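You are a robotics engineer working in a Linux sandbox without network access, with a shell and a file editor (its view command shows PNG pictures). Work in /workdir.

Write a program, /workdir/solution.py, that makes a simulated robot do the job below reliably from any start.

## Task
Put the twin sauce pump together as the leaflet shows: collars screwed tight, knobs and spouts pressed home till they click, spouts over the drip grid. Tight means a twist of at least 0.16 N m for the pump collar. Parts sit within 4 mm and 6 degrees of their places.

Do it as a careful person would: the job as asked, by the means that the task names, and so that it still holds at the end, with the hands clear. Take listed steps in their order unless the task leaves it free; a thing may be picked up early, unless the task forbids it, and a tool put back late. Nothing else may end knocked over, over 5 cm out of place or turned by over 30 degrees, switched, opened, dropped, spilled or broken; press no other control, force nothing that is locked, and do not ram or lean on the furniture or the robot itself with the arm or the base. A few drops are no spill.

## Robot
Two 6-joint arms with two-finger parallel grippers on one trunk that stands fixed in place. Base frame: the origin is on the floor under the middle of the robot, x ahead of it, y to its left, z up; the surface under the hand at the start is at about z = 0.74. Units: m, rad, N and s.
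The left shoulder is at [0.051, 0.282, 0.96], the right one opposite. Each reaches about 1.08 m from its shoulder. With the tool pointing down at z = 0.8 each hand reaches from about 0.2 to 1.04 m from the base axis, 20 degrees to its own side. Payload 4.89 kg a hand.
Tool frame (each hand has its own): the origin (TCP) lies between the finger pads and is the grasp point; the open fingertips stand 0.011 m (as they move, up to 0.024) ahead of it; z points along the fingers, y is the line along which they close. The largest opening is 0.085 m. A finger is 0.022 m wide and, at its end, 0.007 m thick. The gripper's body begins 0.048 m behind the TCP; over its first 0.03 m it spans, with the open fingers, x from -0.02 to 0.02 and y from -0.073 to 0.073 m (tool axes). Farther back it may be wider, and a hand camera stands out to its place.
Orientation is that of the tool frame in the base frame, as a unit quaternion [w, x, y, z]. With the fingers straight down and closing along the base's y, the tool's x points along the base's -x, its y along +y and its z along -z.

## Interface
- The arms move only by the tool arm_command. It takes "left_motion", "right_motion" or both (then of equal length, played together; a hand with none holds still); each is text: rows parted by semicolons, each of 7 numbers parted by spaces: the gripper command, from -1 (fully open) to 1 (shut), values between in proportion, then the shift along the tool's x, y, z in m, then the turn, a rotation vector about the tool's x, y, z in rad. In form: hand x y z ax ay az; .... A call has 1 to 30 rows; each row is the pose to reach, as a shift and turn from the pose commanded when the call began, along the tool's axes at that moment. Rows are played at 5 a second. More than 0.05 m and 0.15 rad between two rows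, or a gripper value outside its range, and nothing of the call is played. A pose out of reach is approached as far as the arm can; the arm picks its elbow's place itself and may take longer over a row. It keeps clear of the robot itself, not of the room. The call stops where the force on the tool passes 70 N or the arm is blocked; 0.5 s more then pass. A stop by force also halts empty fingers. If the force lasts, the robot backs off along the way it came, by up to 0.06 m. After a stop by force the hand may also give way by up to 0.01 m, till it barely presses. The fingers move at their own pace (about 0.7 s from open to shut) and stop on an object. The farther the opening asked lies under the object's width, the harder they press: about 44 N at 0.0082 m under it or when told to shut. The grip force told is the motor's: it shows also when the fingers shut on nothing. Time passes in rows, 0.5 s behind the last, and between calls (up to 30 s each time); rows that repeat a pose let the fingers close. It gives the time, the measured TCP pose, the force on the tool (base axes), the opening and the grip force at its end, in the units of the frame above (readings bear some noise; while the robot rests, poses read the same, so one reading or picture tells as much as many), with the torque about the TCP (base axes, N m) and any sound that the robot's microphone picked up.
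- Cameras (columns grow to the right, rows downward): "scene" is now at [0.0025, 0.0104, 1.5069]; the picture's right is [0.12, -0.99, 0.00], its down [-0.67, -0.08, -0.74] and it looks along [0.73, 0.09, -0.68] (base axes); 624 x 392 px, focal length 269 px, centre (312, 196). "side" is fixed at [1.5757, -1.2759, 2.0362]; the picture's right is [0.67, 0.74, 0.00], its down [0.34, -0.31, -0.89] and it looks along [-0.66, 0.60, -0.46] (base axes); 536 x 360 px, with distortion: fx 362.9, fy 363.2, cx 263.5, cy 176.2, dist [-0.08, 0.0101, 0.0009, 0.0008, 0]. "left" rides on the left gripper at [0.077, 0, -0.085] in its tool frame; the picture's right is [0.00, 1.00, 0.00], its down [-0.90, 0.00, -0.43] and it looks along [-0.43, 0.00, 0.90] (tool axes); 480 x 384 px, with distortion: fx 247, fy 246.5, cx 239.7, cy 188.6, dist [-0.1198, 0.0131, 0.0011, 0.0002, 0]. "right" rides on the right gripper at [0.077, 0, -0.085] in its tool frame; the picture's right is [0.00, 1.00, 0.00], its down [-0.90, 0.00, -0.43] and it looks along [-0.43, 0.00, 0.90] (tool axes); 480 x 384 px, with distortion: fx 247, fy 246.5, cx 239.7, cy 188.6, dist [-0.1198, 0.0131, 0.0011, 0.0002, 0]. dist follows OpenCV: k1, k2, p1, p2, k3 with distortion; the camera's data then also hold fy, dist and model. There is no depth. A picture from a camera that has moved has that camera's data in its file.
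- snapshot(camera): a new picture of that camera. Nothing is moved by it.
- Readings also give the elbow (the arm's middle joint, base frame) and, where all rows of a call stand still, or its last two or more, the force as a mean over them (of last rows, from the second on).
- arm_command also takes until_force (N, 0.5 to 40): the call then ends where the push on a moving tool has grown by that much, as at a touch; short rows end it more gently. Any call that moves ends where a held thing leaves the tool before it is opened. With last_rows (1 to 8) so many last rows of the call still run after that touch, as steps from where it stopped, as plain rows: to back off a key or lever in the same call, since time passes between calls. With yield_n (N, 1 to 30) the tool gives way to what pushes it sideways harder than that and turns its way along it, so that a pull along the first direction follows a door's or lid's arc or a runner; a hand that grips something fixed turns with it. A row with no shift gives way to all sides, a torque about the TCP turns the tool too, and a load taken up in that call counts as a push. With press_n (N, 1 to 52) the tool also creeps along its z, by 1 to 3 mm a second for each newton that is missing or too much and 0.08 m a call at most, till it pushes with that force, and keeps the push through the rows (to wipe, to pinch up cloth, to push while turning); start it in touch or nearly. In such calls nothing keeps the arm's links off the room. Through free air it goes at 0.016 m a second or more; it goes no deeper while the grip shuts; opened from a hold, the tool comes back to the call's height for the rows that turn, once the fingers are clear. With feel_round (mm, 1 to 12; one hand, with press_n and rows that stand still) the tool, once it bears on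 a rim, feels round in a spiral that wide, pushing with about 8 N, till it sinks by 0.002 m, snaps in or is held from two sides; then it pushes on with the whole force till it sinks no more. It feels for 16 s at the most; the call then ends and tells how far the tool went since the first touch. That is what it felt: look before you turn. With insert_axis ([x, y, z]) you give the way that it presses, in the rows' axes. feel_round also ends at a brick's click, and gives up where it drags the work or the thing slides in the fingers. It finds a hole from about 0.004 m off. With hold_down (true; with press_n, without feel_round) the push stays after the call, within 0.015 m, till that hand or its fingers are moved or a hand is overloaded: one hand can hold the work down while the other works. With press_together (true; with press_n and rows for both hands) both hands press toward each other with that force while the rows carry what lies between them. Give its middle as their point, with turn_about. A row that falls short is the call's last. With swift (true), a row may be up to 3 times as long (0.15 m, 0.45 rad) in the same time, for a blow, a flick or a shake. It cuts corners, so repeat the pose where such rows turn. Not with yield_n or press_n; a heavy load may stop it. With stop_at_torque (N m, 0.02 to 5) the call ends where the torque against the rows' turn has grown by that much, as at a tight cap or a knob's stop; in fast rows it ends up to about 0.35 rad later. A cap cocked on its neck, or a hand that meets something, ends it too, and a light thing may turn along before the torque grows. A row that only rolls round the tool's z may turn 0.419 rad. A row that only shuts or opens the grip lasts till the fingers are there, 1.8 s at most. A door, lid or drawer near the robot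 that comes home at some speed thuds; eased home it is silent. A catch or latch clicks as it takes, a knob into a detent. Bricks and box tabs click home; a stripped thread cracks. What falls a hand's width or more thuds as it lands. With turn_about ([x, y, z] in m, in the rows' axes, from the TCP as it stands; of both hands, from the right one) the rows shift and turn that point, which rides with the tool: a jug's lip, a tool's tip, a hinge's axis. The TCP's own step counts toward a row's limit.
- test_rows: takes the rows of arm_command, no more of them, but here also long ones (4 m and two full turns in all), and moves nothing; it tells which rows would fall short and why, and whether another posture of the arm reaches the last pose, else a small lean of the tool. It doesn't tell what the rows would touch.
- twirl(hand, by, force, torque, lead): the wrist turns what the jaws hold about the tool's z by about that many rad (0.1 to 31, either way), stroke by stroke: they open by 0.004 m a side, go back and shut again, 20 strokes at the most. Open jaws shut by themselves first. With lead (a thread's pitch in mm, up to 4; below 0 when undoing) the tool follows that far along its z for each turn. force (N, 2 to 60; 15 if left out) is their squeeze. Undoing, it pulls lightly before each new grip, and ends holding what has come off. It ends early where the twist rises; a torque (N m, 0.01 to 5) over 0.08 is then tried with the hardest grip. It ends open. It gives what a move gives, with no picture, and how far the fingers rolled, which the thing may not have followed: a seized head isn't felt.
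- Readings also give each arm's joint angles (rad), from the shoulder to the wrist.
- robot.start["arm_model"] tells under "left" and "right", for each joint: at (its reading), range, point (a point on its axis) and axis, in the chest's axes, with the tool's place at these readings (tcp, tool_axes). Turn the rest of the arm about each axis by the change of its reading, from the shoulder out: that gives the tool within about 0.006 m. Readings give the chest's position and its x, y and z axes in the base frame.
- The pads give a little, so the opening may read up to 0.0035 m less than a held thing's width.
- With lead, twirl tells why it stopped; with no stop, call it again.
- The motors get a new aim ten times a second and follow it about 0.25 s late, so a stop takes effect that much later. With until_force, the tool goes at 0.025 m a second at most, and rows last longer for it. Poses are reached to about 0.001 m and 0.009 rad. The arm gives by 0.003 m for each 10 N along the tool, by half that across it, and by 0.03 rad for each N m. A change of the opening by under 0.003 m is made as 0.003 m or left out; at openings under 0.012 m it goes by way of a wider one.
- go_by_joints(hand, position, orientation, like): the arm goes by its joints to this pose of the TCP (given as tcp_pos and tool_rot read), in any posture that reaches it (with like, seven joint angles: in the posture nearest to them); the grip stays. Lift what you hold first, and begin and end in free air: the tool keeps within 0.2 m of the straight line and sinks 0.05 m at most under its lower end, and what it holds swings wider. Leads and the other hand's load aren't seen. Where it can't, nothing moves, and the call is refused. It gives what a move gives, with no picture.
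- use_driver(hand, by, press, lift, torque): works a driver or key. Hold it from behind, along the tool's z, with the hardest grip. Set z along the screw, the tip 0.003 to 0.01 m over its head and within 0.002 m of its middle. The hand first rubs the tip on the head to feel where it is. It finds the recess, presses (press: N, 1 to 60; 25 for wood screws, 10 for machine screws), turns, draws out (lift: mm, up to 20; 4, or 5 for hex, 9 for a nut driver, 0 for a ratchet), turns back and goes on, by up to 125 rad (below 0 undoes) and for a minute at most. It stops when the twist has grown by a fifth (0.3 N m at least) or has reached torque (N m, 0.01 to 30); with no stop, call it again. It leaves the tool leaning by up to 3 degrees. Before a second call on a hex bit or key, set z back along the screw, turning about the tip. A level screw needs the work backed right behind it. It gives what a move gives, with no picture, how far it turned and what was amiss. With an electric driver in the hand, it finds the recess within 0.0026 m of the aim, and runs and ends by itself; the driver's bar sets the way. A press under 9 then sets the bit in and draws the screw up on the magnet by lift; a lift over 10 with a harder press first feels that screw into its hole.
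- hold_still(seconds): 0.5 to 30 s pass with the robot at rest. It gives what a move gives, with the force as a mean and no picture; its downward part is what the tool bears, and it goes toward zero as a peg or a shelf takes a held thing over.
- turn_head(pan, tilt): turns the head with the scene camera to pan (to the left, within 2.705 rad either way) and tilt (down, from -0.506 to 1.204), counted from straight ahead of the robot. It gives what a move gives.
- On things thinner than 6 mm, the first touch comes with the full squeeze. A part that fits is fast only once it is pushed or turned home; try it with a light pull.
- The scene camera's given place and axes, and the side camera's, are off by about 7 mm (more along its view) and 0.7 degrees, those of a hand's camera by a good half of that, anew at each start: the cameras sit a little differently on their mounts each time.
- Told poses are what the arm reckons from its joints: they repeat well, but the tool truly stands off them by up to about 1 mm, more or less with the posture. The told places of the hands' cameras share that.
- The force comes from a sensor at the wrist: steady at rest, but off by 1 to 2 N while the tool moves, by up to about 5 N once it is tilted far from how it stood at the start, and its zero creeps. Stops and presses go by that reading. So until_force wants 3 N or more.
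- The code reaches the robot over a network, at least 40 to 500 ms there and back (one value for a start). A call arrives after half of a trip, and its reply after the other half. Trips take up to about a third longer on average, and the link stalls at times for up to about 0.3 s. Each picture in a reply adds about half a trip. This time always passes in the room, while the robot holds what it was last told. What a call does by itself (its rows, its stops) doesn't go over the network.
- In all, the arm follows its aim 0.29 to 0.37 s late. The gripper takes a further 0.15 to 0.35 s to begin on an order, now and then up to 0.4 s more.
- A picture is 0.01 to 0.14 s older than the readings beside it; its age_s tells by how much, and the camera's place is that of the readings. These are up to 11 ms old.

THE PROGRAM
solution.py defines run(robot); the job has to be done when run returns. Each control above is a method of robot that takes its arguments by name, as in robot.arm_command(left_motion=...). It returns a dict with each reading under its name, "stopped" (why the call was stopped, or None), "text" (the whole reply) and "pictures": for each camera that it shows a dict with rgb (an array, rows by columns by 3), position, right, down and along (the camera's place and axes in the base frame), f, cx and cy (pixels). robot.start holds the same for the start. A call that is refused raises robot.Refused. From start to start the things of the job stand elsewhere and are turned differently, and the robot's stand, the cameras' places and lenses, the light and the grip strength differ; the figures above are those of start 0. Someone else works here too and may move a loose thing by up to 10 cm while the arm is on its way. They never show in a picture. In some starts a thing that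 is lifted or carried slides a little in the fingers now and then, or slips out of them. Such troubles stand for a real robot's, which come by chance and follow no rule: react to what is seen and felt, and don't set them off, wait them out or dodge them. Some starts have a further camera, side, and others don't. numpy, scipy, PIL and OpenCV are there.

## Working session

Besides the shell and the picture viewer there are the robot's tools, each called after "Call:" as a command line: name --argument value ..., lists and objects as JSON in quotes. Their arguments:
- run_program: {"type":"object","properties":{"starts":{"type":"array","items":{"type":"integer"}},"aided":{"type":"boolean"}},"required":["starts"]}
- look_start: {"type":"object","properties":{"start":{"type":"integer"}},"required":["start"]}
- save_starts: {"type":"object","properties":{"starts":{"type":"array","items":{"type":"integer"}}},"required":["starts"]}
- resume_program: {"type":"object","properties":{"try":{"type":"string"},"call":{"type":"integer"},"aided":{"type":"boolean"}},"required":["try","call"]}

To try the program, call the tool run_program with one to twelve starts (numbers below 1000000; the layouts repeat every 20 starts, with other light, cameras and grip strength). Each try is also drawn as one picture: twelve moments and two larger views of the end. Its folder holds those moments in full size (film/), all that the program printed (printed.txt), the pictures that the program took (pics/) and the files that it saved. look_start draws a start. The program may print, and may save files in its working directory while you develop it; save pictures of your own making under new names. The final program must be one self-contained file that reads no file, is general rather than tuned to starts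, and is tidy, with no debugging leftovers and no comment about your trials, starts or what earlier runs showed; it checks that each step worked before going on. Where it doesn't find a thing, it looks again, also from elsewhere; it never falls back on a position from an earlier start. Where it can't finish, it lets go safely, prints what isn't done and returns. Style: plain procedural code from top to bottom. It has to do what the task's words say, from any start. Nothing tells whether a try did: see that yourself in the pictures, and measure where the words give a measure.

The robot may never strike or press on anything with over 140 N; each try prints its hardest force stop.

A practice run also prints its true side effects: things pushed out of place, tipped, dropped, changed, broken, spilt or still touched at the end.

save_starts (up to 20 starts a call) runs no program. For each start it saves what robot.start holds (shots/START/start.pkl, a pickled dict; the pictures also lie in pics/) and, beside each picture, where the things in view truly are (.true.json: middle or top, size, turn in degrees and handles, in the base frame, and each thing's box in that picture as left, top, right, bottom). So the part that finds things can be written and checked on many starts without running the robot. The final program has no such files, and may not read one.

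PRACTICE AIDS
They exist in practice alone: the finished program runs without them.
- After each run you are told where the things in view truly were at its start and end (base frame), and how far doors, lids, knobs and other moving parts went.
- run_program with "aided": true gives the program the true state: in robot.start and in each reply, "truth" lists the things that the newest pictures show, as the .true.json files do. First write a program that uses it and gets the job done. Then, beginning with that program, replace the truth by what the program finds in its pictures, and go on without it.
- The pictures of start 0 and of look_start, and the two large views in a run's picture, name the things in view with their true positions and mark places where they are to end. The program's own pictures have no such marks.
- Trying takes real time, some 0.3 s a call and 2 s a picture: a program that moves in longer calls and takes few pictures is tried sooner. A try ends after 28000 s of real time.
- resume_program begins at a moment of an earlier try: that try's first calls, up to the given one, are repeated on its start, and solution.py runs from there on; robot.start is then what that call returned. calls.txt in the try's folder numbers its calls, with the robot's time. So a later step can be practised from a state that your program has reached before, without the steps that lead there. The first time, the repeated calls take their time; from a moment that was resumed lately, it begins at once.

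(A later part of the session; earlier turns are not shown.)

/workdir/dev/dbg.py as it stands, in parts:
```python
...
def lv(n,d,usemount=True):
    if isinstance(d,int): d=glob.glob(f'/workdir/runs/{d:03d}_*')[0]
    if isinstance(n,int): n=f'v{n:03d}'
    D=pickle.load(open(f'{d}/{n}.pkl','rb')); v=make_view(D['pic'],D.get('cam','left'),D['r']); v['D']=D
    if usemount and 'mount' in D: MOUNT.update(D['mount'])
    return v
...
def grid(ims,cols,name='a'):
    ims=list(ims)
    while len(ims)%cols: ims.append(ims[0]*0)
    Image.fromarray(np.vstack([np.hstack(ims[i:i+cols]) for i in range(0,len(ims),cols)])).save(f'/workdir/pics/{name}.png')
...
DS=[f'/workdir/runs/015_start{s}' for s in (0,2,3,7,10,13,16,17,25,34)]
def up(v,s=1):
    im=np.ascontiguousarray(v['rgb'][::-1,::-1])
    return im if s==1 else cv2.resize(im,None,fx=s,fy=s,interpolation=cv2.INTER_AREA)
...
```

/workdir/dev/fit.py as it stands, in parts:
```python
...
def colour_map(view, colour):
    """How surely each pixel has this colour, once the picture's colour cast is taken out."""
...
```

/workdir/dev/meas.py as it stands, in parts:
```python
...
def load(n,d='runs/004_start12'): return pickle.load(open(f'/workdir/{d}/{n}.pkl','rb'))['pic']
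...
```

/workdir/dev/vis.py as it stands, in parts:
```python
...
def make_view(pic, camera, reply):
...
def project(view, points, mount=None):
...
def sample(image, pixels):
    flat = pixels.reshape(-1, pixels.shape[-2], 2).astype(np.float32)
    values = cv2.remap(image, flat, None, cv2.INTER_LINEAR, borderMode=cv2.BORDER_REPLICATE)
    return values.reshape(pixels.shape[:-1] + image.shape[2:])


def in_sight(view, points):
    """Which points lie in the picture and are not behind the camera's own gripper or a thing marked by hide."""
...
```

```bash
cd /workdir; cat dev/x12.py; echo ------; cat dev/e6.py; echo ------; cat dev/t3.py; echo -----; cat dev/t6.py; echo ----; cat dev/t7.py
```

```text
HOME = {'left': np.array([0.68, 0.40, 0.98]), 'right': np.array([0.68, -0.33, 0.98])}
OFF = dict(pan=(-225, 0), grid=(-225, 0), cylinder=(0, 85), ball=(-160, 0), spring=(-80, 85), plunger=(0, 0), collar=(-80, 0), ring=(-160, 85), knob=(-102.5, -85), sign=(-160, -85), spout=(11, -85))
TRAY = {'left': (np.array([0.9115, 0.3535, 0.744]), np.eye(3)), 'right': (np.array([0.9105, -0.2522, 0.744]), turn(UP * np.radians(3)))}
# fingertips in the part's frame, width gripped, room around it, lean
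GRIP = dict(pan=((0, 98.7, 10.5), 2.5, 20, 0.2), grid=((0, 0, 19.5), 10, 20, 0.2), cylinder=((0, 0, 82), 44.4, 16, 0), ball=((0, 0, 5.5), 19, 16, 0),
            spring=((0, 0, 33), 28, 16, 0), plunger=((0, 0, 72), 12, 18, 0), collar=((0, 0, 3), 56, 16, 0), ring=((0, 0, 3), 24, 16, 0),
            knob=((0, 0, 7), 38, 16, 0), sign=((0, 0, 26), 50, 14, 0), spout=((-6, 0, 57), 12, 18, 0))
ST = dict(place=np.array([0.7516, 0.0435, 0.7398]), axes=turn(UP * np.radians(-0.4)), free=freedom((0.01, 0.01, 0.001), (0, 0, 0.1)), shape=BODY + BORES)

def begin(robot):
    STATE.update(robot=robot, reply=robot.start, truth=robot.start.get('truth'))
    MOUNT['left'] = np.array([-0.0013, 0.0011, -0.0018, 0.0049, -0.0032, 0.0052]); MOUNT['right'] = np.array([0.0042, 0.0022, -0.0092, -0.0017, 0.0027, -0.0019])

def travel(hand, place, axes, z=0.95):
    here = where(hand)[0]
    z = max(z, place[2])
    if here[2] < z - 0.01:
        move(hand, np.r_[min(here[0], 0.87), here[1], z])
    move(hand, np.r_[min(place[0], 0.87), place[1], z], axes)
    move(hand, place, axes)

def pick(hand, name, squeeze=0.0, z=0.95):
    p, R = TRAY[hand]
    part = dict(shape=SHAPES[name], place=p + R @ np.r_[OFF[name], 0] * MM, axes=R, free=freedom((0.01, 0.01, 0.0003), (0, 0, 0.1 if name in ('pan', 'grid', 'sign', 'spout') else 0)))
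    tip, width, room, lean = GRIP[name]
    tip = np.array(tip) * MM
    A = pointing(yaw_of(part['axes']), lean)
    tcp = part['place'] + part['axes'] @ tip - tip_ahead(width * MM) * A[:, 2]
    STATE['opening'][hand] = 0.085
    travel(hand, tcp + 0.05 * UP + [-0.01, 0, 0], A, z)
    v = look(hand, name)
    if name not in ('ball', 'spring', 'grid'):
        search(v, part, on_table(0.005, 0.001, 0.02 if name in ('pan', 'sign', 'spout') else 0, 0.01)); show(name, part)
        if part['match'] < 0.25:
            search(v, part, on_table(0.1, 0.003), 6); show(name + ' wide', part)
            assert part['match'] > 0.25
    A = pointing(yaw_of(part['axes']), lean)
    tcp = part['place'] + part['axes'] @ tip - tip_ahead(width * MM) * A[:, 2]
    STATE['opening'][hand] = (width + room) * MM
    move(hand, tcp + 0.03 * UP, A, rest=2)
    move(hand, tcp + 0.002 * UP, A, stride=0.005, until_force=6); assert not STATE['reply']['stopped']; settle(hand, tcp)
    set_jaws(hand, max(width - 14, 0) * MM); say(' shut', hand)
    here, A = where(hand)
    local = (part['place'] - here) @ A
    if name not in ('pan',): local[1] = (-tip @ part['axes'].T @ A)[1]
    held = dict(name=name, place=local, axes=A.T @ part['axes'])
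    move(hand, here + 0.035 * UP, stride=0.012); say(' lifted', hand)
    return held

def seen_in_hand(hand, v, held):
    here, A = where(hand)
    t = dict(shape=SHAPES[held['name']], place=here + A @ held['place'], axes=A @ held['axes'])
    p0, R0 = t['place'], t['axes']
    t['free'] = freedom((0.002, 0.0005, 0.002), (0.02 if held['name'] == 'pan' else 0.005, 0.05, 0.02 if held['name'] in ('pan', 'grid', 'sign', 'spout') else 0), A, A @ (held['place'] - [0, 0, 0.018]))
    refine([v], [t], (4, 3, 2, 1.5, 1.5))
    print(' in hand', np.round((t['place'] - p0) / MM, 1), np.round(np.degrees(Rot.from_matrix(t['axes'] @ R0.T).as_rotvec()), 1), round(t['match'], 2), t['count'])
    return dict(held, place=(t['place'] - here) @ A, axes=A.T @ t['axes'])

def tool_for(held, at):
    goal = ST['place'] + ST['axes'] @ np.array(at) * MM
    A = ST['axes'] @ held['axes'].T
    return goal - A @ held['place'], A, goal

def bring(hand, held, at, z=1.0, use=False):
    tcp, A, goal = tool_for(held, at)
    travel(hand, tcp, A, z)
    v = look(hand, 'hover ' + held['name'])
    search(v, ST, on_table(0.003, 0.001, 0.01, 0.01)); show(' station', ST)
    seen = seen_in_hand(hand, v, held)
    if use: held.update(seen)
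    tcp, A, goal = tool_for(held, at)
    move(hand, tcp, A); settle(hand, goal, held['place'])

def report(tag, hand, held):
    here, A = where(hand)
    r = STATE['reply']
    extra = [l for l in r['text'].split('\n') if not re.match(r'(time_s|left|right|chest|head|stopped)', l)]
    print(' ', tag, np.round((here + A @ held['place'] - ST['place']) @ ST['axes'] / MM, 1), 'F', reading(hand, 'force'), 'Tz', reading(hand, 'wrist_torque')[2], 'o', r[hand + '_opening'], (r['stopped'] or '')[30:70], extra or '')

def lower(hand, held, by, force=5, stride=0.003):
    shift(hand, -by * MM * UP, stride=stride, until_force=force); report('lower', hand, held)

def release(hand, held, by=8, up=0.04):
    set_jaws(hand, float(reading(hand, 'opening')) + by * MM); report('open', hand, held)
    move(hand, where(hand)[0] + up * UP, stride=0.015)
    STATE['opening'][hand] = 0.085
    move(hand, where(hand)[0] + [-0.01, 0, 0.01], rest=2)
    look(hand, 'after ' + held['name'])
    travel(hand, HOME[hand], pointing(), 0.98)

def push(hand, held, n=5, **kw):
    play({hand: np.zeros((kw.pop('rows', 6), 6))}, press_n=n, **kw); report('press %g' % n, hand, held)
def truths(word):
    print([(t['name'], t['centre'], t['yaw'], t['tilt'], t['foot_top_z']) for t in STATE['truth'] if word in t['name']])
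------

HOME = {'left': np.array([0.68, 0.40, 0.98]), 'right': np.array([0.68, -0.33, 0.98])}

def see_station(hand, st, extra=[]):
    v = look(hand, 'station')
    st['shape'] = BODY + extra
    refine([v], [st], (6, 4, 3, 2, 1.5, 1.5)); show('station', st)
    return v

def run(robot):
    STATE.update(robot=robot, reply=robot.start, truth=robot.start['truth'])
    T0 = robot.start['truth']
    for hand, y in (('left', 0.37), ('right', -0.24)):
        STATE['truth'] = T0
        things = []
        for n in ('cylinder', 'ring', 'plunger'):
            p, R = truth(n, np.array([0.8, y]))
            things.append(dict(n=n, shape=SHAPES[n], place=p, axes=R, free=freedom((0.01, 0.01, 0.0005))))
        for n, d in (('collar', (-0.08, 0, 0)), ('knob', (-0.1025, -0.085, 0))):
            things.append(dict(n=n, shape=SHAPES[n], place=p + R @ d, axes=R, free=freedom((0.01, 0.01, 0.0005))))
        views = []
        for p, yaw in (((0.80, y, 0.98), 0), ((0.82, y, 0.89), 0.9), ((0.82, y, 0.89), -0.9), ((0.84, y, 0.88), 0)):
            move(hand, np.array(p), pointing(yaw))
            views.append(look(hand, 'cal'))
        refine(views[:1], things, (10, 7, 5, 3), True)
        refine(views, things, (10, 7, 5, 3, 2, 1.5, 1.5), True)
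        print(hand, 'mount', MOUNT[hand].round(5).tolist())
        for t in things: show(t['n'], t)
        move(hand, HOME[hand], pointing())
    STATE['truth'] = T0
    p, R = truth('station', np.zeros(2))
    st = dict(place=p, axes=R, free=freedom((0.01, 0.01, 0.001), (0, 0, 0.1)))
    move('left', p + R @ [-0.12, 0.03, 0.22], pointing(0, 0.3))
    see_station('left', st, FRAME + BORES)
    goal = np.array([0.745, 0.045, 0.74])
    grips = {}
    for hand in ('left', 'right'):
        s = st['place'] + st['axes'] @ [SOCKET * MM, SIDE[hand] * 0.065, 0.1345]
        yaw = yaw_of(st['axes']) - SIDE[hand] * 0.6
        lean = lean_to_reach(hand, [s + 0.06 * UP], yaw, 0.5)
        A = pointing(yaw, lean)
        tip = s + (0.002 + 0.011 * np.sin(lean)) * UP + turn(yaw * UP) @ [0.005, 0, 0]
        grips[hand] = (tip - tip_ahead(0.02) * A[:, 2], A)
        STATE['opening'][hand] = 0.042
        print(hand, lean)
    move_hands({h: (p + 0.03 * UP - 0.03 * A[:, 2], A) for h, (p, A) in grips.items()})
    move_hands({h: (p + 0.02 * UP, A) for h, (p, A) in grips.items()})
    move_hands(grips, stride=0.008)
    for h in grips: say('at', h); print(grips[h][0])
    STATE['opening'] = dict(left=0, right=0)
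    play({h: np.zeros((2, 6)) for h in grips})
    for h in grips: say('shut', h)
    Q = st['axes'].T
    ends = {h: (goal + Q @ (p - st['place']) + (0.0015 + st['place'][2] - 0.74) * UP, Q @ A) for h, (p, A) in grips.items()}
    move_hands(ends, stride=0.012)
    for h in grips: say('drawn', h)
    STATE['opening'] = dict(left=0.04, right=0.04)
    play({h: np.zeros((2, 6)) for h in grips})
    move_hands({h: (p + 0.05 * UP, A) for h, (p, A) in ends.items()})
    STATE['opening'] = dict(left=0.085, right=0.085)
    move_hands({h: (HOME[h], pointing()) for h in ends})
    for hand in ('left', 'right'):
        st['place'], st['axes'] = goal, np.eye(3)
        for z in (0.98, 0.93):
            move(hand, goal + [0.04, SIDE[hand] * 0.065, z - 0.74], pointing())
            see_station(hand, st, FRAME + BORES)
        move(hand, HOME[hand], pointing())
    print(truth('station', np.zeros(2)))
------
exec(open('dbg.py').read())
REF={}
for d in DS:
  for hand,o in (('left',0),('right',18)):
    P=true_parts(d,hand); V=[lv(o+n,d) for n in range(1,17)]
    names=('cylinder','ring','plunger','collar','knob')
    # initial mount from per-view searches
    obs=[]
    for v in V[:5]:
        for n in names:
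            t=dict(shape=SHAPES[n],place=P[n][0],axes=P[n][1],free=freedom((.01,.01,0)))
            search(v,t,on_table(0.014,0.002))
            if t['match']>0.3 and t['count']>30:
                h=np.array([0,0,dict(cylinder=.07,plunger=.02).get(n,.015)])
                obs.append((v,P[n][0]+h,project(v,t['place']+h)))
    from scipy.optimize import least_squares
    MOUNT[hand]=least_squares(lambda m:np.concatenate([project(v,p,m*MM)-px for v,p,px in obs]+[m*0.03]),np.zeros(6),loss='cauchy').x*MM
    things=[dict(shape=SHAPES[n],place=P[n][0],axes=P[n][1],free=freedom((.01,.01,.0003))) for n in names]
    refine(V,things,(3,2,1.5,1.5),True)
    REF[d,hand]=MOUNT[hand].copy()
    print(d[-7:],hand,len(obs),(MOUNT[hand]*1000).round(1),'off',np.mean([t['place']-P[n][0] for t,n in zip(things,names)],0).round(4)*1000,[round(t['match'],2) for t in things])
pickle.dump(REF,open('ref.pk','wb'))
-----
exec(open('dbg.py').read())
def part(name,hand,p):
    c,sh=PAINTS[name]
    return dict(name=name,shape=SHAPES[name],paint=[(SAUCE[hand] if c=='sauce' else c,sh)],place=p,axes=np.eye(3),free=freedom((.01,.01,.0003),(0,0,0.1*(name in SW))))
SW=('pan','grid','sign','spout')
mode=sys.argv[1]; R={}
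for d in DS:
  for hand,o in (('left',0),('right',18)):
    P=true_parts(d,hand); C=P['plunger'][0]+[-0.115,0,0]+np.random.randn(3)*[.01,.01,0]
    V=[dv(o+n,d) for n in range(1,6)]
    if mode=='one': MOUNT[hand]=np.zeros(6); V=V[:1]
    else: V=[V[0],V[2],V[3]] if mode=='three' else V
    for n in [k for k in ('grid','pan','cylinder','collar','knob','ring','sign','plunger','spout','spring','ball') if k in P]:
        if mode=='one' and n not in ('cylinder','ring','collar','knob','plunger'): continue
        t0=time.time(); t=locate(V,part(n,hand,C),0.15,0.18*(n in SW))
        V=[hide(v,[t]) for v in V] if mode!='one' else V
        e=np.linalg.norm((t['place']-P[n][0])[:2])/MM
        R.setdefault(n,[]).append((e,t['score'],t['match'],time.time()-t0))
        if e>(20 if mode=='one' else 4): print(d[-7:],hand,n,round(e,1),round(t['score'],2),np.round((t['place']-P['plunger'][0])/MM))
for n,a in R.items():
    a=np.array(a); print(n,'err max',a[:,0].max().round(1),'score',np.percentile(a[:,1],[0,50,100]).round(2),'match',a[:,2].min().round(2),'t',a[:,3].mean().round(1))
----
from bundle import *
for d,hand,o in ((DS[8],'right',18),(DS[5],'left',0),(DS[1],'left',0),(DS[6],'right',18)):
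    P=true_parts(d,hand); V={n:dv(o+n,d) for n in (1,2,3,4,5,15,16)}
    p,R=P['spout']
    def shapes(D):
        r,z,L,b=D['r'],D['z'],D['L'],D['b']; k=b*(1-0.7071)
        sh=[('tube',(0,0,38),(0,0,z-b),r),('tube',(-b,0,z),(b-L,0,z),r),('tube',(-L,0,z-b),(-L,0,D['e']),r),C(D['e'],r,'near',(-L,0)),
            ('tube',(-k+2,0,z-k-2),(-k-2,0,z-k+2),r),('tube',(k-L-2,0,z-k-2),(k-L+2,0,z-k+2),r)]
        return dict(s=(sh,p+np.array([D['x'],D['y'],0])*MM,R@turn(UP*D['a']/100),list(V)))
    D=dict(r=5.9,z=75,L=60.5,b=13,e=55,x=0,y=0,a=0)
    m=MOUNT[hand].copy()
    S=bundle(D,shapes,V,(5,4,3,2,1.5))
ims=[overlay(V[n],[S['s'][:3]],300) for n in (3,4,5,15,16)]
grid(ims,5)
```

View /workdir/start0/pics/000_scene.png

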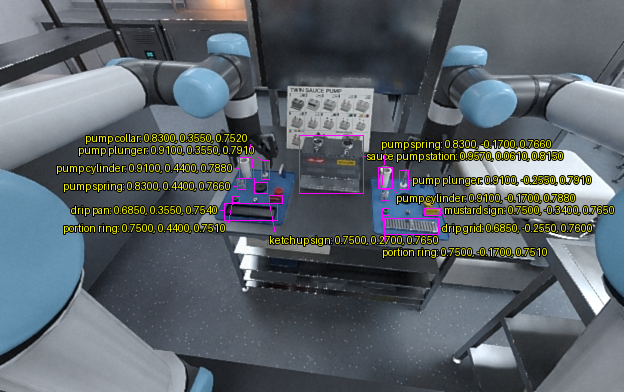

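```bash
cd /workdir; ls shots shots/0 shots/0/pics; ls pics; ls runs; ls runs/014*| head -30; nproc
```

```text
shots:
0
1
10
11
12
13
14
15
16
17
18
19
2
3
4
5
6
7
8
9

shots/0:
pics
start.pkl

shots/0/pics:
000_left.json
000_left.png
000_left.true.json
000_right.json
000_right.png
000_right.true.json
000_scene.json
000_scene.png
000_scene.true.json
000_side.json
000_side.png
000_side.true.json
a.png
b.png
c.png
003_start0
004_start12
005_start12
006_start12
007_start12
008_start12
009_start12
010_start12
011_start12
012_start12
013_start12
014_start12
015_start0
015_start10
015_start13
015_start16
015_start17
015_start2
015_start25
015_start3
015_start34
015_start7
calls.txt
film
film.png
pics
printed.txt
solution.py
v001.pkl
v001.png
v002.pkl
v002.png
v003.pkl
v003.png
v004.pkl
v004.png
v005.pkl
v005.png
v006.pkl
v006.png
v007.pkl
v007.png
v008.pkl
v008.png
v009.pkl
v009.png
v010.pkl
v010.png
v011.pkl
v011.png
v012.pkl
v012.png
2
```

```bash
cd /workdir/dev; cat > q.py <<'E'
exec(open('dbg.py').read())
d=DS[0]
grid([up(lv(n,d)) for n in (1,2,3,5,17,18)],3)
E
python3 q.py; cat ../runs/014*/printed.txt | tail -40; python3 -c "
import json;print(json.load(open('/workdir/shots/0/pics/000_scene.true.json')))" | cut -c1-2500
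```

```text
  open [ 95.3  66.3 135.2] F [-0.2 -0.6  0.1] Tz 0.02 o 0.0588  
[('ketchup sign', [0.848, 0.109, 0.896], -90.0, 0, [0.875, 0.917]), ('mustard sign', [0.755, -0.346, 0.765], -87.0, 0, [0.744, 0.786])]
sign [ 755.3 -345.4  744. ] [0.   0.   3.03] match 0.64 62
 shut [ 755.5 -345.5  790.4] F [-0.1 -2.1  0.8] T [ 0.26 -0.02  0.03] o 0.05 g 38.7  
 lifted [ 755.6 -345.3  825.7] F [-0.3 -0.7 -0.9] T [ 0.08 -0.05 -0.01] o 0.05 g 38.5  
stretch 0.8171243573501653 0.8288438361715705
 station [752.3  44.3 739.5] [ 0.    0.   -0.44] match 0.3 236
 in hand [-0.1  0.1 -0.2] [-0.  -0.2  0.1] 0.46 45
  lower [ 96.6 -64.9 147.6] F [-0.6 -0.9  0.4] Tz 0.01 o 0.05  the force on the tool changed by as muc 
  press 4 [ 96.8 -65.  147.6] F [-1.  -0.7  4.7] Tz -0.01 o 0.05  
  press 8 [ 95.4 -65.5 136. ] F [-0.2 -1.5  0.5] Tz 0.01 o 0.05  it sank and bears again, or is held fro ['the right tool went since the first touch: [-0.0009, 0.0006, -0.0117]']
  open [ 95.4 -65.5 136. ] F [-0.2 -1.4  0.1] Tz 0.02 o 0.0588  
[('ketchup sign', [0.848, 0.109, 0.896], -90.0, 0, [0.875, 0.917]), ('mustard sign', [0.847, -0.021, 0.896], -91.0, 0, [0.875, 0.917])]
spout [920.6 266.  744. ] [ 0.    0.   -2.37] match 0.32 65
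 shut [914.9 266.8 825.5] F [1.1 2.  0.5] T [0.14 0.07 0.04] o 0.0118 g 39.0  
 lifted [914.1 266.5 860.5] F [ 0.6  0.  -1. ] T [0.02 0.08 0.01] o 0.0118 g 38.5  
 station [752.1  42.4 739.5] [ 0.    0.   -0.91] match 0.5 413
 in hand [-0.1 -0.4  0.6] [ 0.2  0.1 -0.3] 0.36 41
  lower [ -8.5  65.  137. ] F [-0.8 -0.3  1.5] Tz 0.04 o 0.0118 the force on the tool changed by as much 
  press 4 [ -8.3  65.  136.9] F [-0.4 -0.2  3.1] Tz 0.04 o 0.0118  
  press 8 [ -7.9  64.8 136.8] F [-1.3  0.3  8.4] Tz 0.04 o 0.0118  
  press 12 [ -7.6  64.9 136.7] F [-2.3  0.8 12.2] Tz 0.04 o 0.0118  
  press 16 [ -7.9  66.1 135.5] F [-2.6  3.3 14.3] Tz -0.06 o 0.0118  ['heard: snap']
  press 2 [ -8.   66.1 135.5] F [-0.8  2.5  1.5] Tz -0.06 o 0.0118  
  open [ -8.   65.1 134.8] F [ 0.5 -0.2  0.9] Tz 0.05 o 0.02  
[('pump spout', [0.714, 0.11, 0.916], -92.0, 0, [0.875, 0.957]), ('pump spout', [0.895, -0.338, 0.785], -87.0, 1, [0.743, 0.827])]
spout [ 925.3 -336.7  744. ] [0.   0.   2.91] match 0.36 66
 shut [ 919.4 -337.   825.5] F [ 0.  -1.   0.1] T [ 0.24 -0.05  0.03] o 0.0118 g 38.8  
 lifted [ 919.1 -337.4  860.3] F [ 0.1 -0.9 -1.1] T [ 0.11 -0.01  0.  ] o 0.0118 g 39.0  
 station [752.   44.2 739.5] [ 0.    0.   -0.35] match 0.41 417
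 in hand [0.4 0.4 0.1] [-0.1  0.3 -1.1] 0.3 45
  lower [ -8.7 -65.3 137. ] F [-0.7 -1.3  0.9] Tz 0.04 o 0.0118  the force on the tool changed by as muc 
  press 4 [ -8.6 -65.3 136.9] F [-1.4 -1.4  3.1] Tz 0.04 o 0.0118  
  press 8 [ -8.4 -65.3 136.7] F [-3.6 -1.8  8.1] Tz 0.04 o 0.0118  
  press 12 [ -8.4 -65.3 136.6] F [-3.  -1.9 12. ] Tz 0.03 o 0.0118  
  press 16 [ -8.3 -65.3 136.5] F [-3.2 -1.6 15.2] Tz 0.03 o 0.0118  
  press 20 [ -7.9 -66.  135.6] F [-3.3 -5.7 20.7] Tz 0.13 o 0.0118  ['heard: snap']
  press 2 [ -7.9 -66.  135.6] F [-0.9 -4.2  1.8] Tz 0.13 o 0.0118  
  open [ -7.9 -66.2 135.6] F [ 0.1 -1.5 -0.8] Tz 0.03 o 0.02  
[('pump spout', [0.713, 0.11, 0.916], -92.0, 0, [0.875, 0.957]), ('pump spout', [0.712, -0.02, 0.916], -92.0, 0, [0.875, 0.957])]
{'time_s': 0.0, 'things': [{'name': 'sauce pump station', 'centre': [0.957, 0.061, 0.815], 'size': [0.26, 0.21, 0.151], 'yaw': -90.0, 'tilt': 0, 'foot_top_z': [0.74, 0.891], 'box': [299, 135, 363, 193]}, {'name': 'pump cylinder', 'centre': [0.91, 0.44, 0.788], 'size': [0.044, 0.044, 0.088], 'yaw': -90.0, 'tilt': 0, 'foot_top_z': [0.744, 0.832], 'box': [239, 157, 251, 178]}, {'name': 'valve ball', 'centre': [0.75, 0.355, 0.753], 'size': [0.019, 0.019, 0.019], 'yaw': -90.0, 'tilt': 0, 'foot_top_z': [0.744, 0.763]}, {'name': 'pump spring', 'centre': [0.83, 0.44, 0.766], 'size': [0.028, 0.028, 0.045], 'yaw': -90.0, 'tilt': 0, 'foot_top_z': [0.744, 0.789], 'box': [237, 178, 245, 189]}, {'name': 'pump plunger', 'centre': [0.91, 0.355, 0.791], 'size': [0.03, 0.03, 0.095], 'yaw': -90.0, 'tilt': 0, 'foot_top_z': [0.744, 0.839], 'box': [261, 160, 269, 179]}, {'name': 'portion ring', 'centre': [0.75, 0.44, 0.751], 'size': [0.024, 0.024, 0.014], 'yaw': -90.0, 'tilt': 0, 'foot_top_z': [0.744, 0.758], 'box': [232, 196, 239, 202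]}, {'name': 'ketchup sign', 'centre': [0.75, 0.27, 0.765], 'size': [0.05, 0.004, 0.042], 'yaw': -90.0, 'tilt': 0, 'foot_top_z': [0.744, 0.786], 'box': [269, 195, 282, 203]}, {'name': 'pump cylinder', 'centre': [0.91, -0.17, 0.788], 'size': [0.044, 0.044, 0.088], 'yaw': -90.0, 'tilt': 0, 'foot_top_z': [0.744, 0.832], 'box': [378, 167, 392, 188]}, {'name': 'valve ball', 'centre': [0.75, -0.255, 0.753], 'size': [0.019, 0.019, 0.019], 'yaw': -90.0, 'tilt': 0, 'foot_top_z': [0.744, 0.763]}, {'name': 'pump spring', 'centre': [0.83, -0.17, 0.766], 'size': [0.028, 0.028, 0.045], 'yaw': -90.0, 'tilt': 0, 'foot_top_z': [0.744, 0.789], 'box': [381, 189, 389, 200]}, {'name': 'pump plunger', 'centre': [0.91, -0.255, 0.791], 'size': [0.03, 0.03, 0.095], 'yaw': -90.0, 'tilt': 0, 'foot_top_z': [0.744, 0.839], 'box': [399, 170, 408, 189]}, {'name': 'portion ring', 'centre': [0.75, -0.17, 0.751], 'size': [0.024, 0.024, 0.014], 'yaw': -90.0, 'tilt': 0, 'foot_top_z': [0.744, 0.758], 'box': [382, 208, 389, 215]}, {'name': 'mustard sign', 'centre': [0.75, -0.34, 0.765], 'size': [0.05, 0.004, 0.042], 'yaw': -90.0, 'tilt': 0, 'foot_top_z': [0.744, 0.786], 'box': [424, 208, 440, 215]}, {'name': 'drip pan', 'centre': [0.685, 0.355, 0.754], 'size': [0.2, 0.056, 0.02], 'yaw': -90.0, 'tilt': 0, 'foot_top_z': [0.744, 0.764], 'box': [224, 203, 277, 220]}, {'name': 'drip grid', 'centre': [0.685, -0.255, 0.76], 'size': [0.19, 0.047, 0.032], 'yaw': -90.0, 'tilt': 0, 'foot_top_z':
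```

View /workdir/pics/a.png

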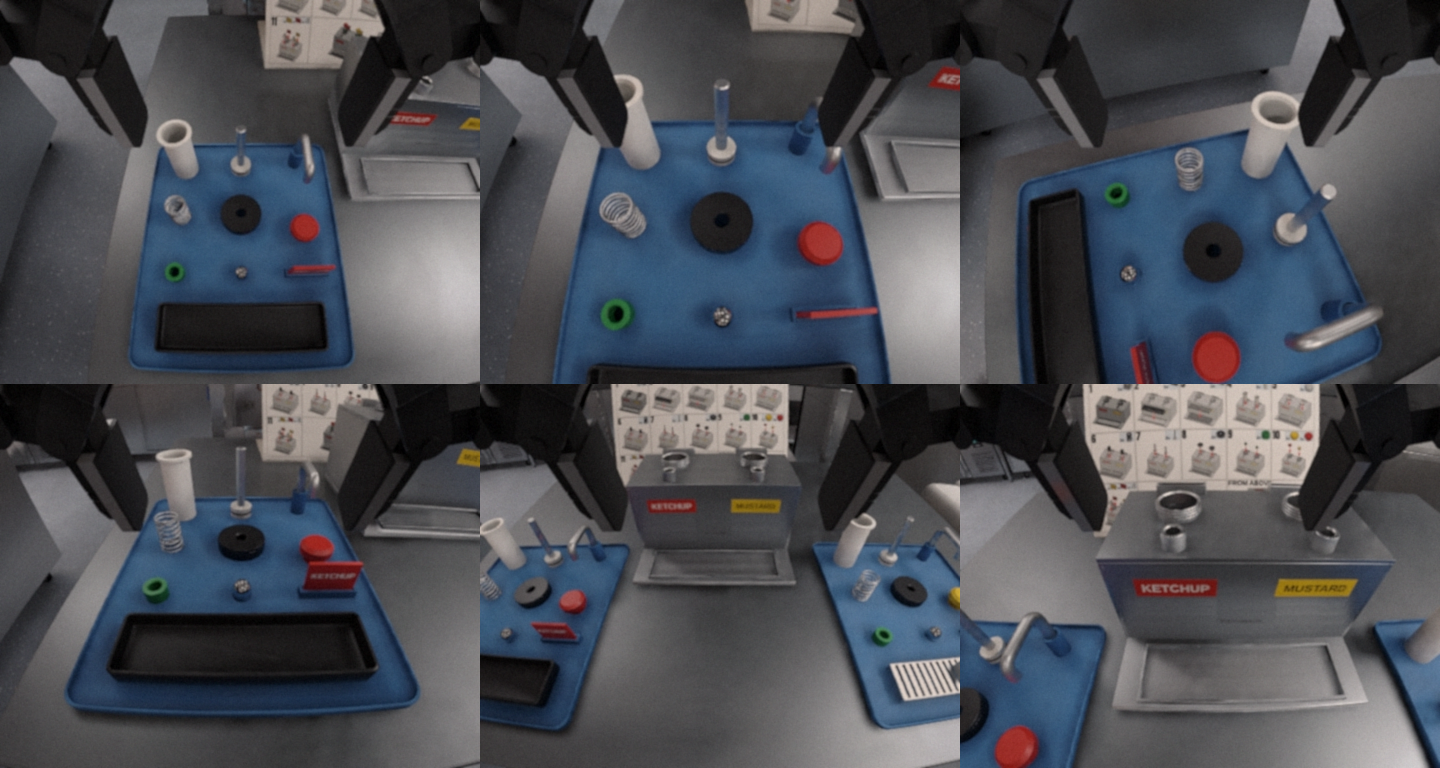

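View /workdir/runs/014_start12/film.png

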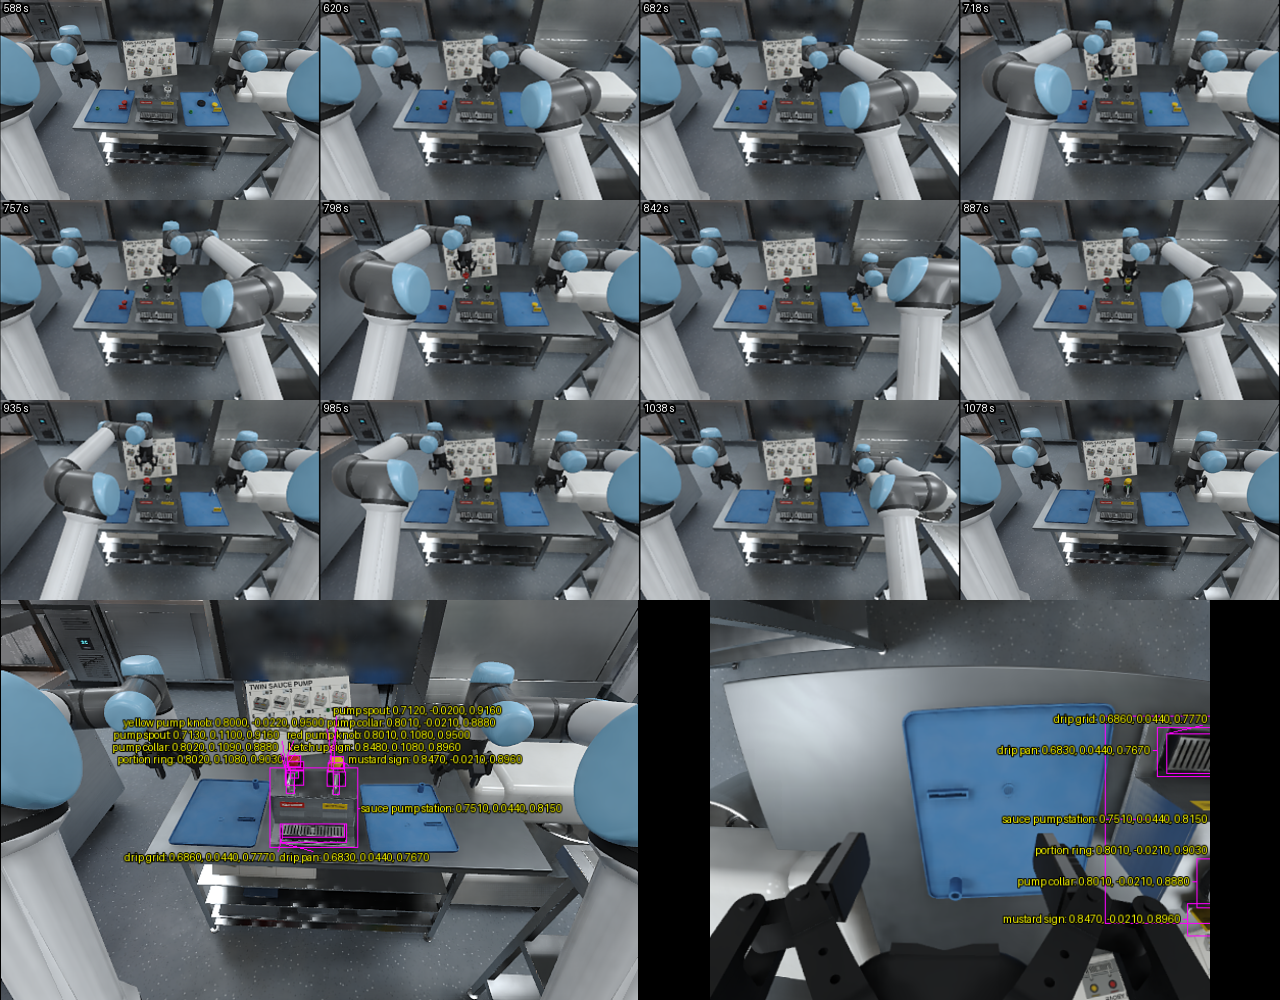

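```bash
cd /workdir/dev; cat > q.py <<'E'
exec(open('dbg.py').read())
from scipy.optimize import least_squares
TABLE=0.74; TRAY_FLOOR=0.744
def trays_in(view):
    x, y = np.meshgrid(np.arange(0.3, 1.3, 0.005), np.arange(-0.9, 0.9, 0.005), indexing='ij')
    points = np.dstack([x, y, 0 * x + TRAY_FLOOR])
    blue = sample(colour_map(view, 'blue'), project(view, points)) * in_sight(view, points)
    inner, outer = (cv2.blur(blue, size, borderType=cv2.BORDER_CONSTANT) for size in ((55, 63), (67, 75)))
    score = inner - 0.7 * (outer * 67 * 75 - inner * 55 * 63) / (67 * 75 - 55 * 63)
    out=[]
    for _ in range(3):
        best=np.unravel_index(score.argmax(),score.shape)
        out.append((points[best],score[best]))
        score[(abs(points-points[best])<0.28).all(-1)]=0
    return out,blue
ims=[]
for s in range(20):
    r=pickle.load(open(f'/workdir/shots/{s}/start.pkl','rb'))
    v=make_view(r['pictures']['scene'],'scene',r)
    T=json.load(open(f'/workdir/shots/{s}/pics/000_scene.true.json'))['things'] if 0 else None
    import json
    T=json.load(open(f'/workdir/shots/{s}/pics/000_scene.true.json'))['things']
    o,b=trays_in(v)
    print(s,[(np.round(p[:2],3).tolist(),round(float(sc),2)) for p,sc in o],[np.round(np.array(t['centre'][:2])+[0.11,0],3).tolist() for t in T if 'drip' in t['name']], r['left_tcp_pos'], r['right_tcp_pos'])
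    ims.append(np.dstack([(b[::-1,::-1]*255).astype(np.uint8)]*3))
grid(ims,4)
E
python3 q.py
```

```text
0 [([0.81, 0.33], 0.62), ([0.805, -0.275], 0.62), ([0.525, -0.275], 0.06)] [[0.795, 0.355], [0.795, -0.255]] [0.5454, 0.2535, 1.0924] [0.6202, -0.216, 1.0628]
1 [([0.79, -0.235], 0.63), ([0.795, 0.375], 0.63), ([0.63, -0.9], 0.1)] [[0.795, 0.355], [0.795, -0.256]] [0.6554, 0.2453, 1.0298] [0.6525, -0.2989, 1.0754]
2 [([0.785, -0.25], 0.62), ([0.785, 0.365], 0.6), ([0.505, -0.255], 0.06)] [[0.789, 0.351], [0.794, -0.266]] [0.5824, 0.291, 1.095] [0.6099, -0.3091, 1.1174]
3 [([0.78, 0.35], 0.63), ([0.78, -0.255], 0.63), ([0.5, -0.26], 0.07)] [[0.795, 0.355], [0.795, -0.255]] [0.6554, 0.2973, 1.0392] [0.5634, -0.2297, 1.049]
4 [([0.8, -0.255], 0.63), ([0.8, 0.355], 0.61), ([0.52, -0.255], 0.07)] [[0.797, 0.354], [0.795, -0.255]] [0.576, 0.2739, 1.0481] [0.5958, -0.2449, 1.0934]
5 [([0.8, 0.34], 0.63), ([0.795, -0.275], 0.61), ([0.515, -0.27], 0.06)] [[0.795, 0.355], [0.795, -0.255]] [0.5592, 0.2052, 1.074] [0.5173, -0.2156, 1.0803]
6 [([0.785, -0.255], 0.63), ([0.79, 0.375], 0.61), ([0.505, -0.255], 0.07)] [[0.795, 0.355], [0.798, -0.263]] [0.5348, 0.1697, 1.0961] [0.5219, -0.205, 1.1213]
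7 [([0.79, -0.255], 0.62), ([0.78, 0.365], 0.62), ([0.51, -0.26], 0.06)] [[0.796, 0.365], [0.796, -0.26]] [0.5359, 0.1633, 1.0933] [0.549, -0.2288, 1.0567]
8 [([0.815, 0.34], 0.6), ([0.815, -0.275], 0.59), ([0.595, 0.76], 0.18)] [[0.793, 0.357], [0.795, -0.255]] [0.6371, 0.2885, 1.0895] [0.6085, -0.3047, 1.0832]
9 [([0.8, -0.245], 0.62), ([0.8, 0.36], 0.62), ([0.455, 0.76], 0.09)] [[0.795, 0.355], [0.795, -0.255]] [0.5881, 0.1718, 1.029] [0.5813, -0.258, 1.1237]
10 [([0.79, -0.265], 0.62), ([0.8, 0.355], 0.59), ([0.51, -0.26], 0.07)] [[0.795, 0.355], [0.795, -0.255]] [0.5166, 0.218, 1.0711] [0.6207, -0.2477, 1.0444]
11 [([0.81, -0.25], 0.64), ([0.79, 0.355], 0.62), ([0.53, -0.25], 0.07)] [[0.795, 0.355], [0.8, -0.255]] [0.5334, 0.1725, 1.0824] [0.6744, -0.3888, 1.0412]
12 [([0.795, -0.26], 0.6), ([0.8, 0.36], 0.59), ([0.515, -0.265], 0.07)] [[0.795, 0.355], [0.796, -0.264]] [0.5266, 0.1916, 1.0699] [0.642, -0.3456, 1.1268]
13 [([0.8, 0.35], 0.59), ([0.815, -0.28], 0.57), ([0.685, 0.76], 0.1)] [[0.795, 0.355], [0.8, -0.264]] [0.6616, 0.2529, 1.0419] [0.4874, -0.2772, 1.1071]
14 [([0.795, 0.355], 0.65), ([0.8, -0.245], 0.65), ([0.495, 0.76], 0.08)] [[0.795, 0.355], [0.795, -0.255]] [0.6041, 0.2603, 1.0921] [0.4838, -0.2831, 1.1137]
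15 [([0.805, 0.35], 0.61), ([0.81, -0.265], 0.6), ([0.53, -0.265], 0.07)] [[0.795, 0.356], [0.795, -0.255]] [0.5395, 0.1504, 1.0787] [0.692, -0.3357, 1.0478]
16 [([0.81, 0.35], 0.61), ([0.815, -0.265], 0.6), ([0.655, 0.76], 0.16)] [[0.793, 0.354], [0.795, -0.255]] [0.6551, 0.2342, 1.06] [0.5294, -0.3127, 1.0839]
17 [([0.795, 0.365], 0.62), ([0.79, -0.26], 0.57), ([0.51, -0.265], 0.06)] [[0.795, 0.355], [0.792, -0.269]] [0.5115, 0.2296, 1.114] [0.5791, -0.2494, 1.1338]
18 [([0.775, 0.365], 0.64), ([0.785, -0.24], 0.64), ([0.505, -0.245], 0.07)] [[0.795, 0.355], [0.795, -0.255]] [0.5342, 0.1691, 1.1277] [0.5878, -0.2148, 1.1019]
19 [([0.8, 0.36], 0.63), ([0.8, -0.255], 0.59), ([1.14, -0.845], 0.1)] [[0.795, 0.355], [0.795, -0.255]] [0.5884, 0.2149, 1.0623] [0.5356, -0.2677, 1.0303]
```

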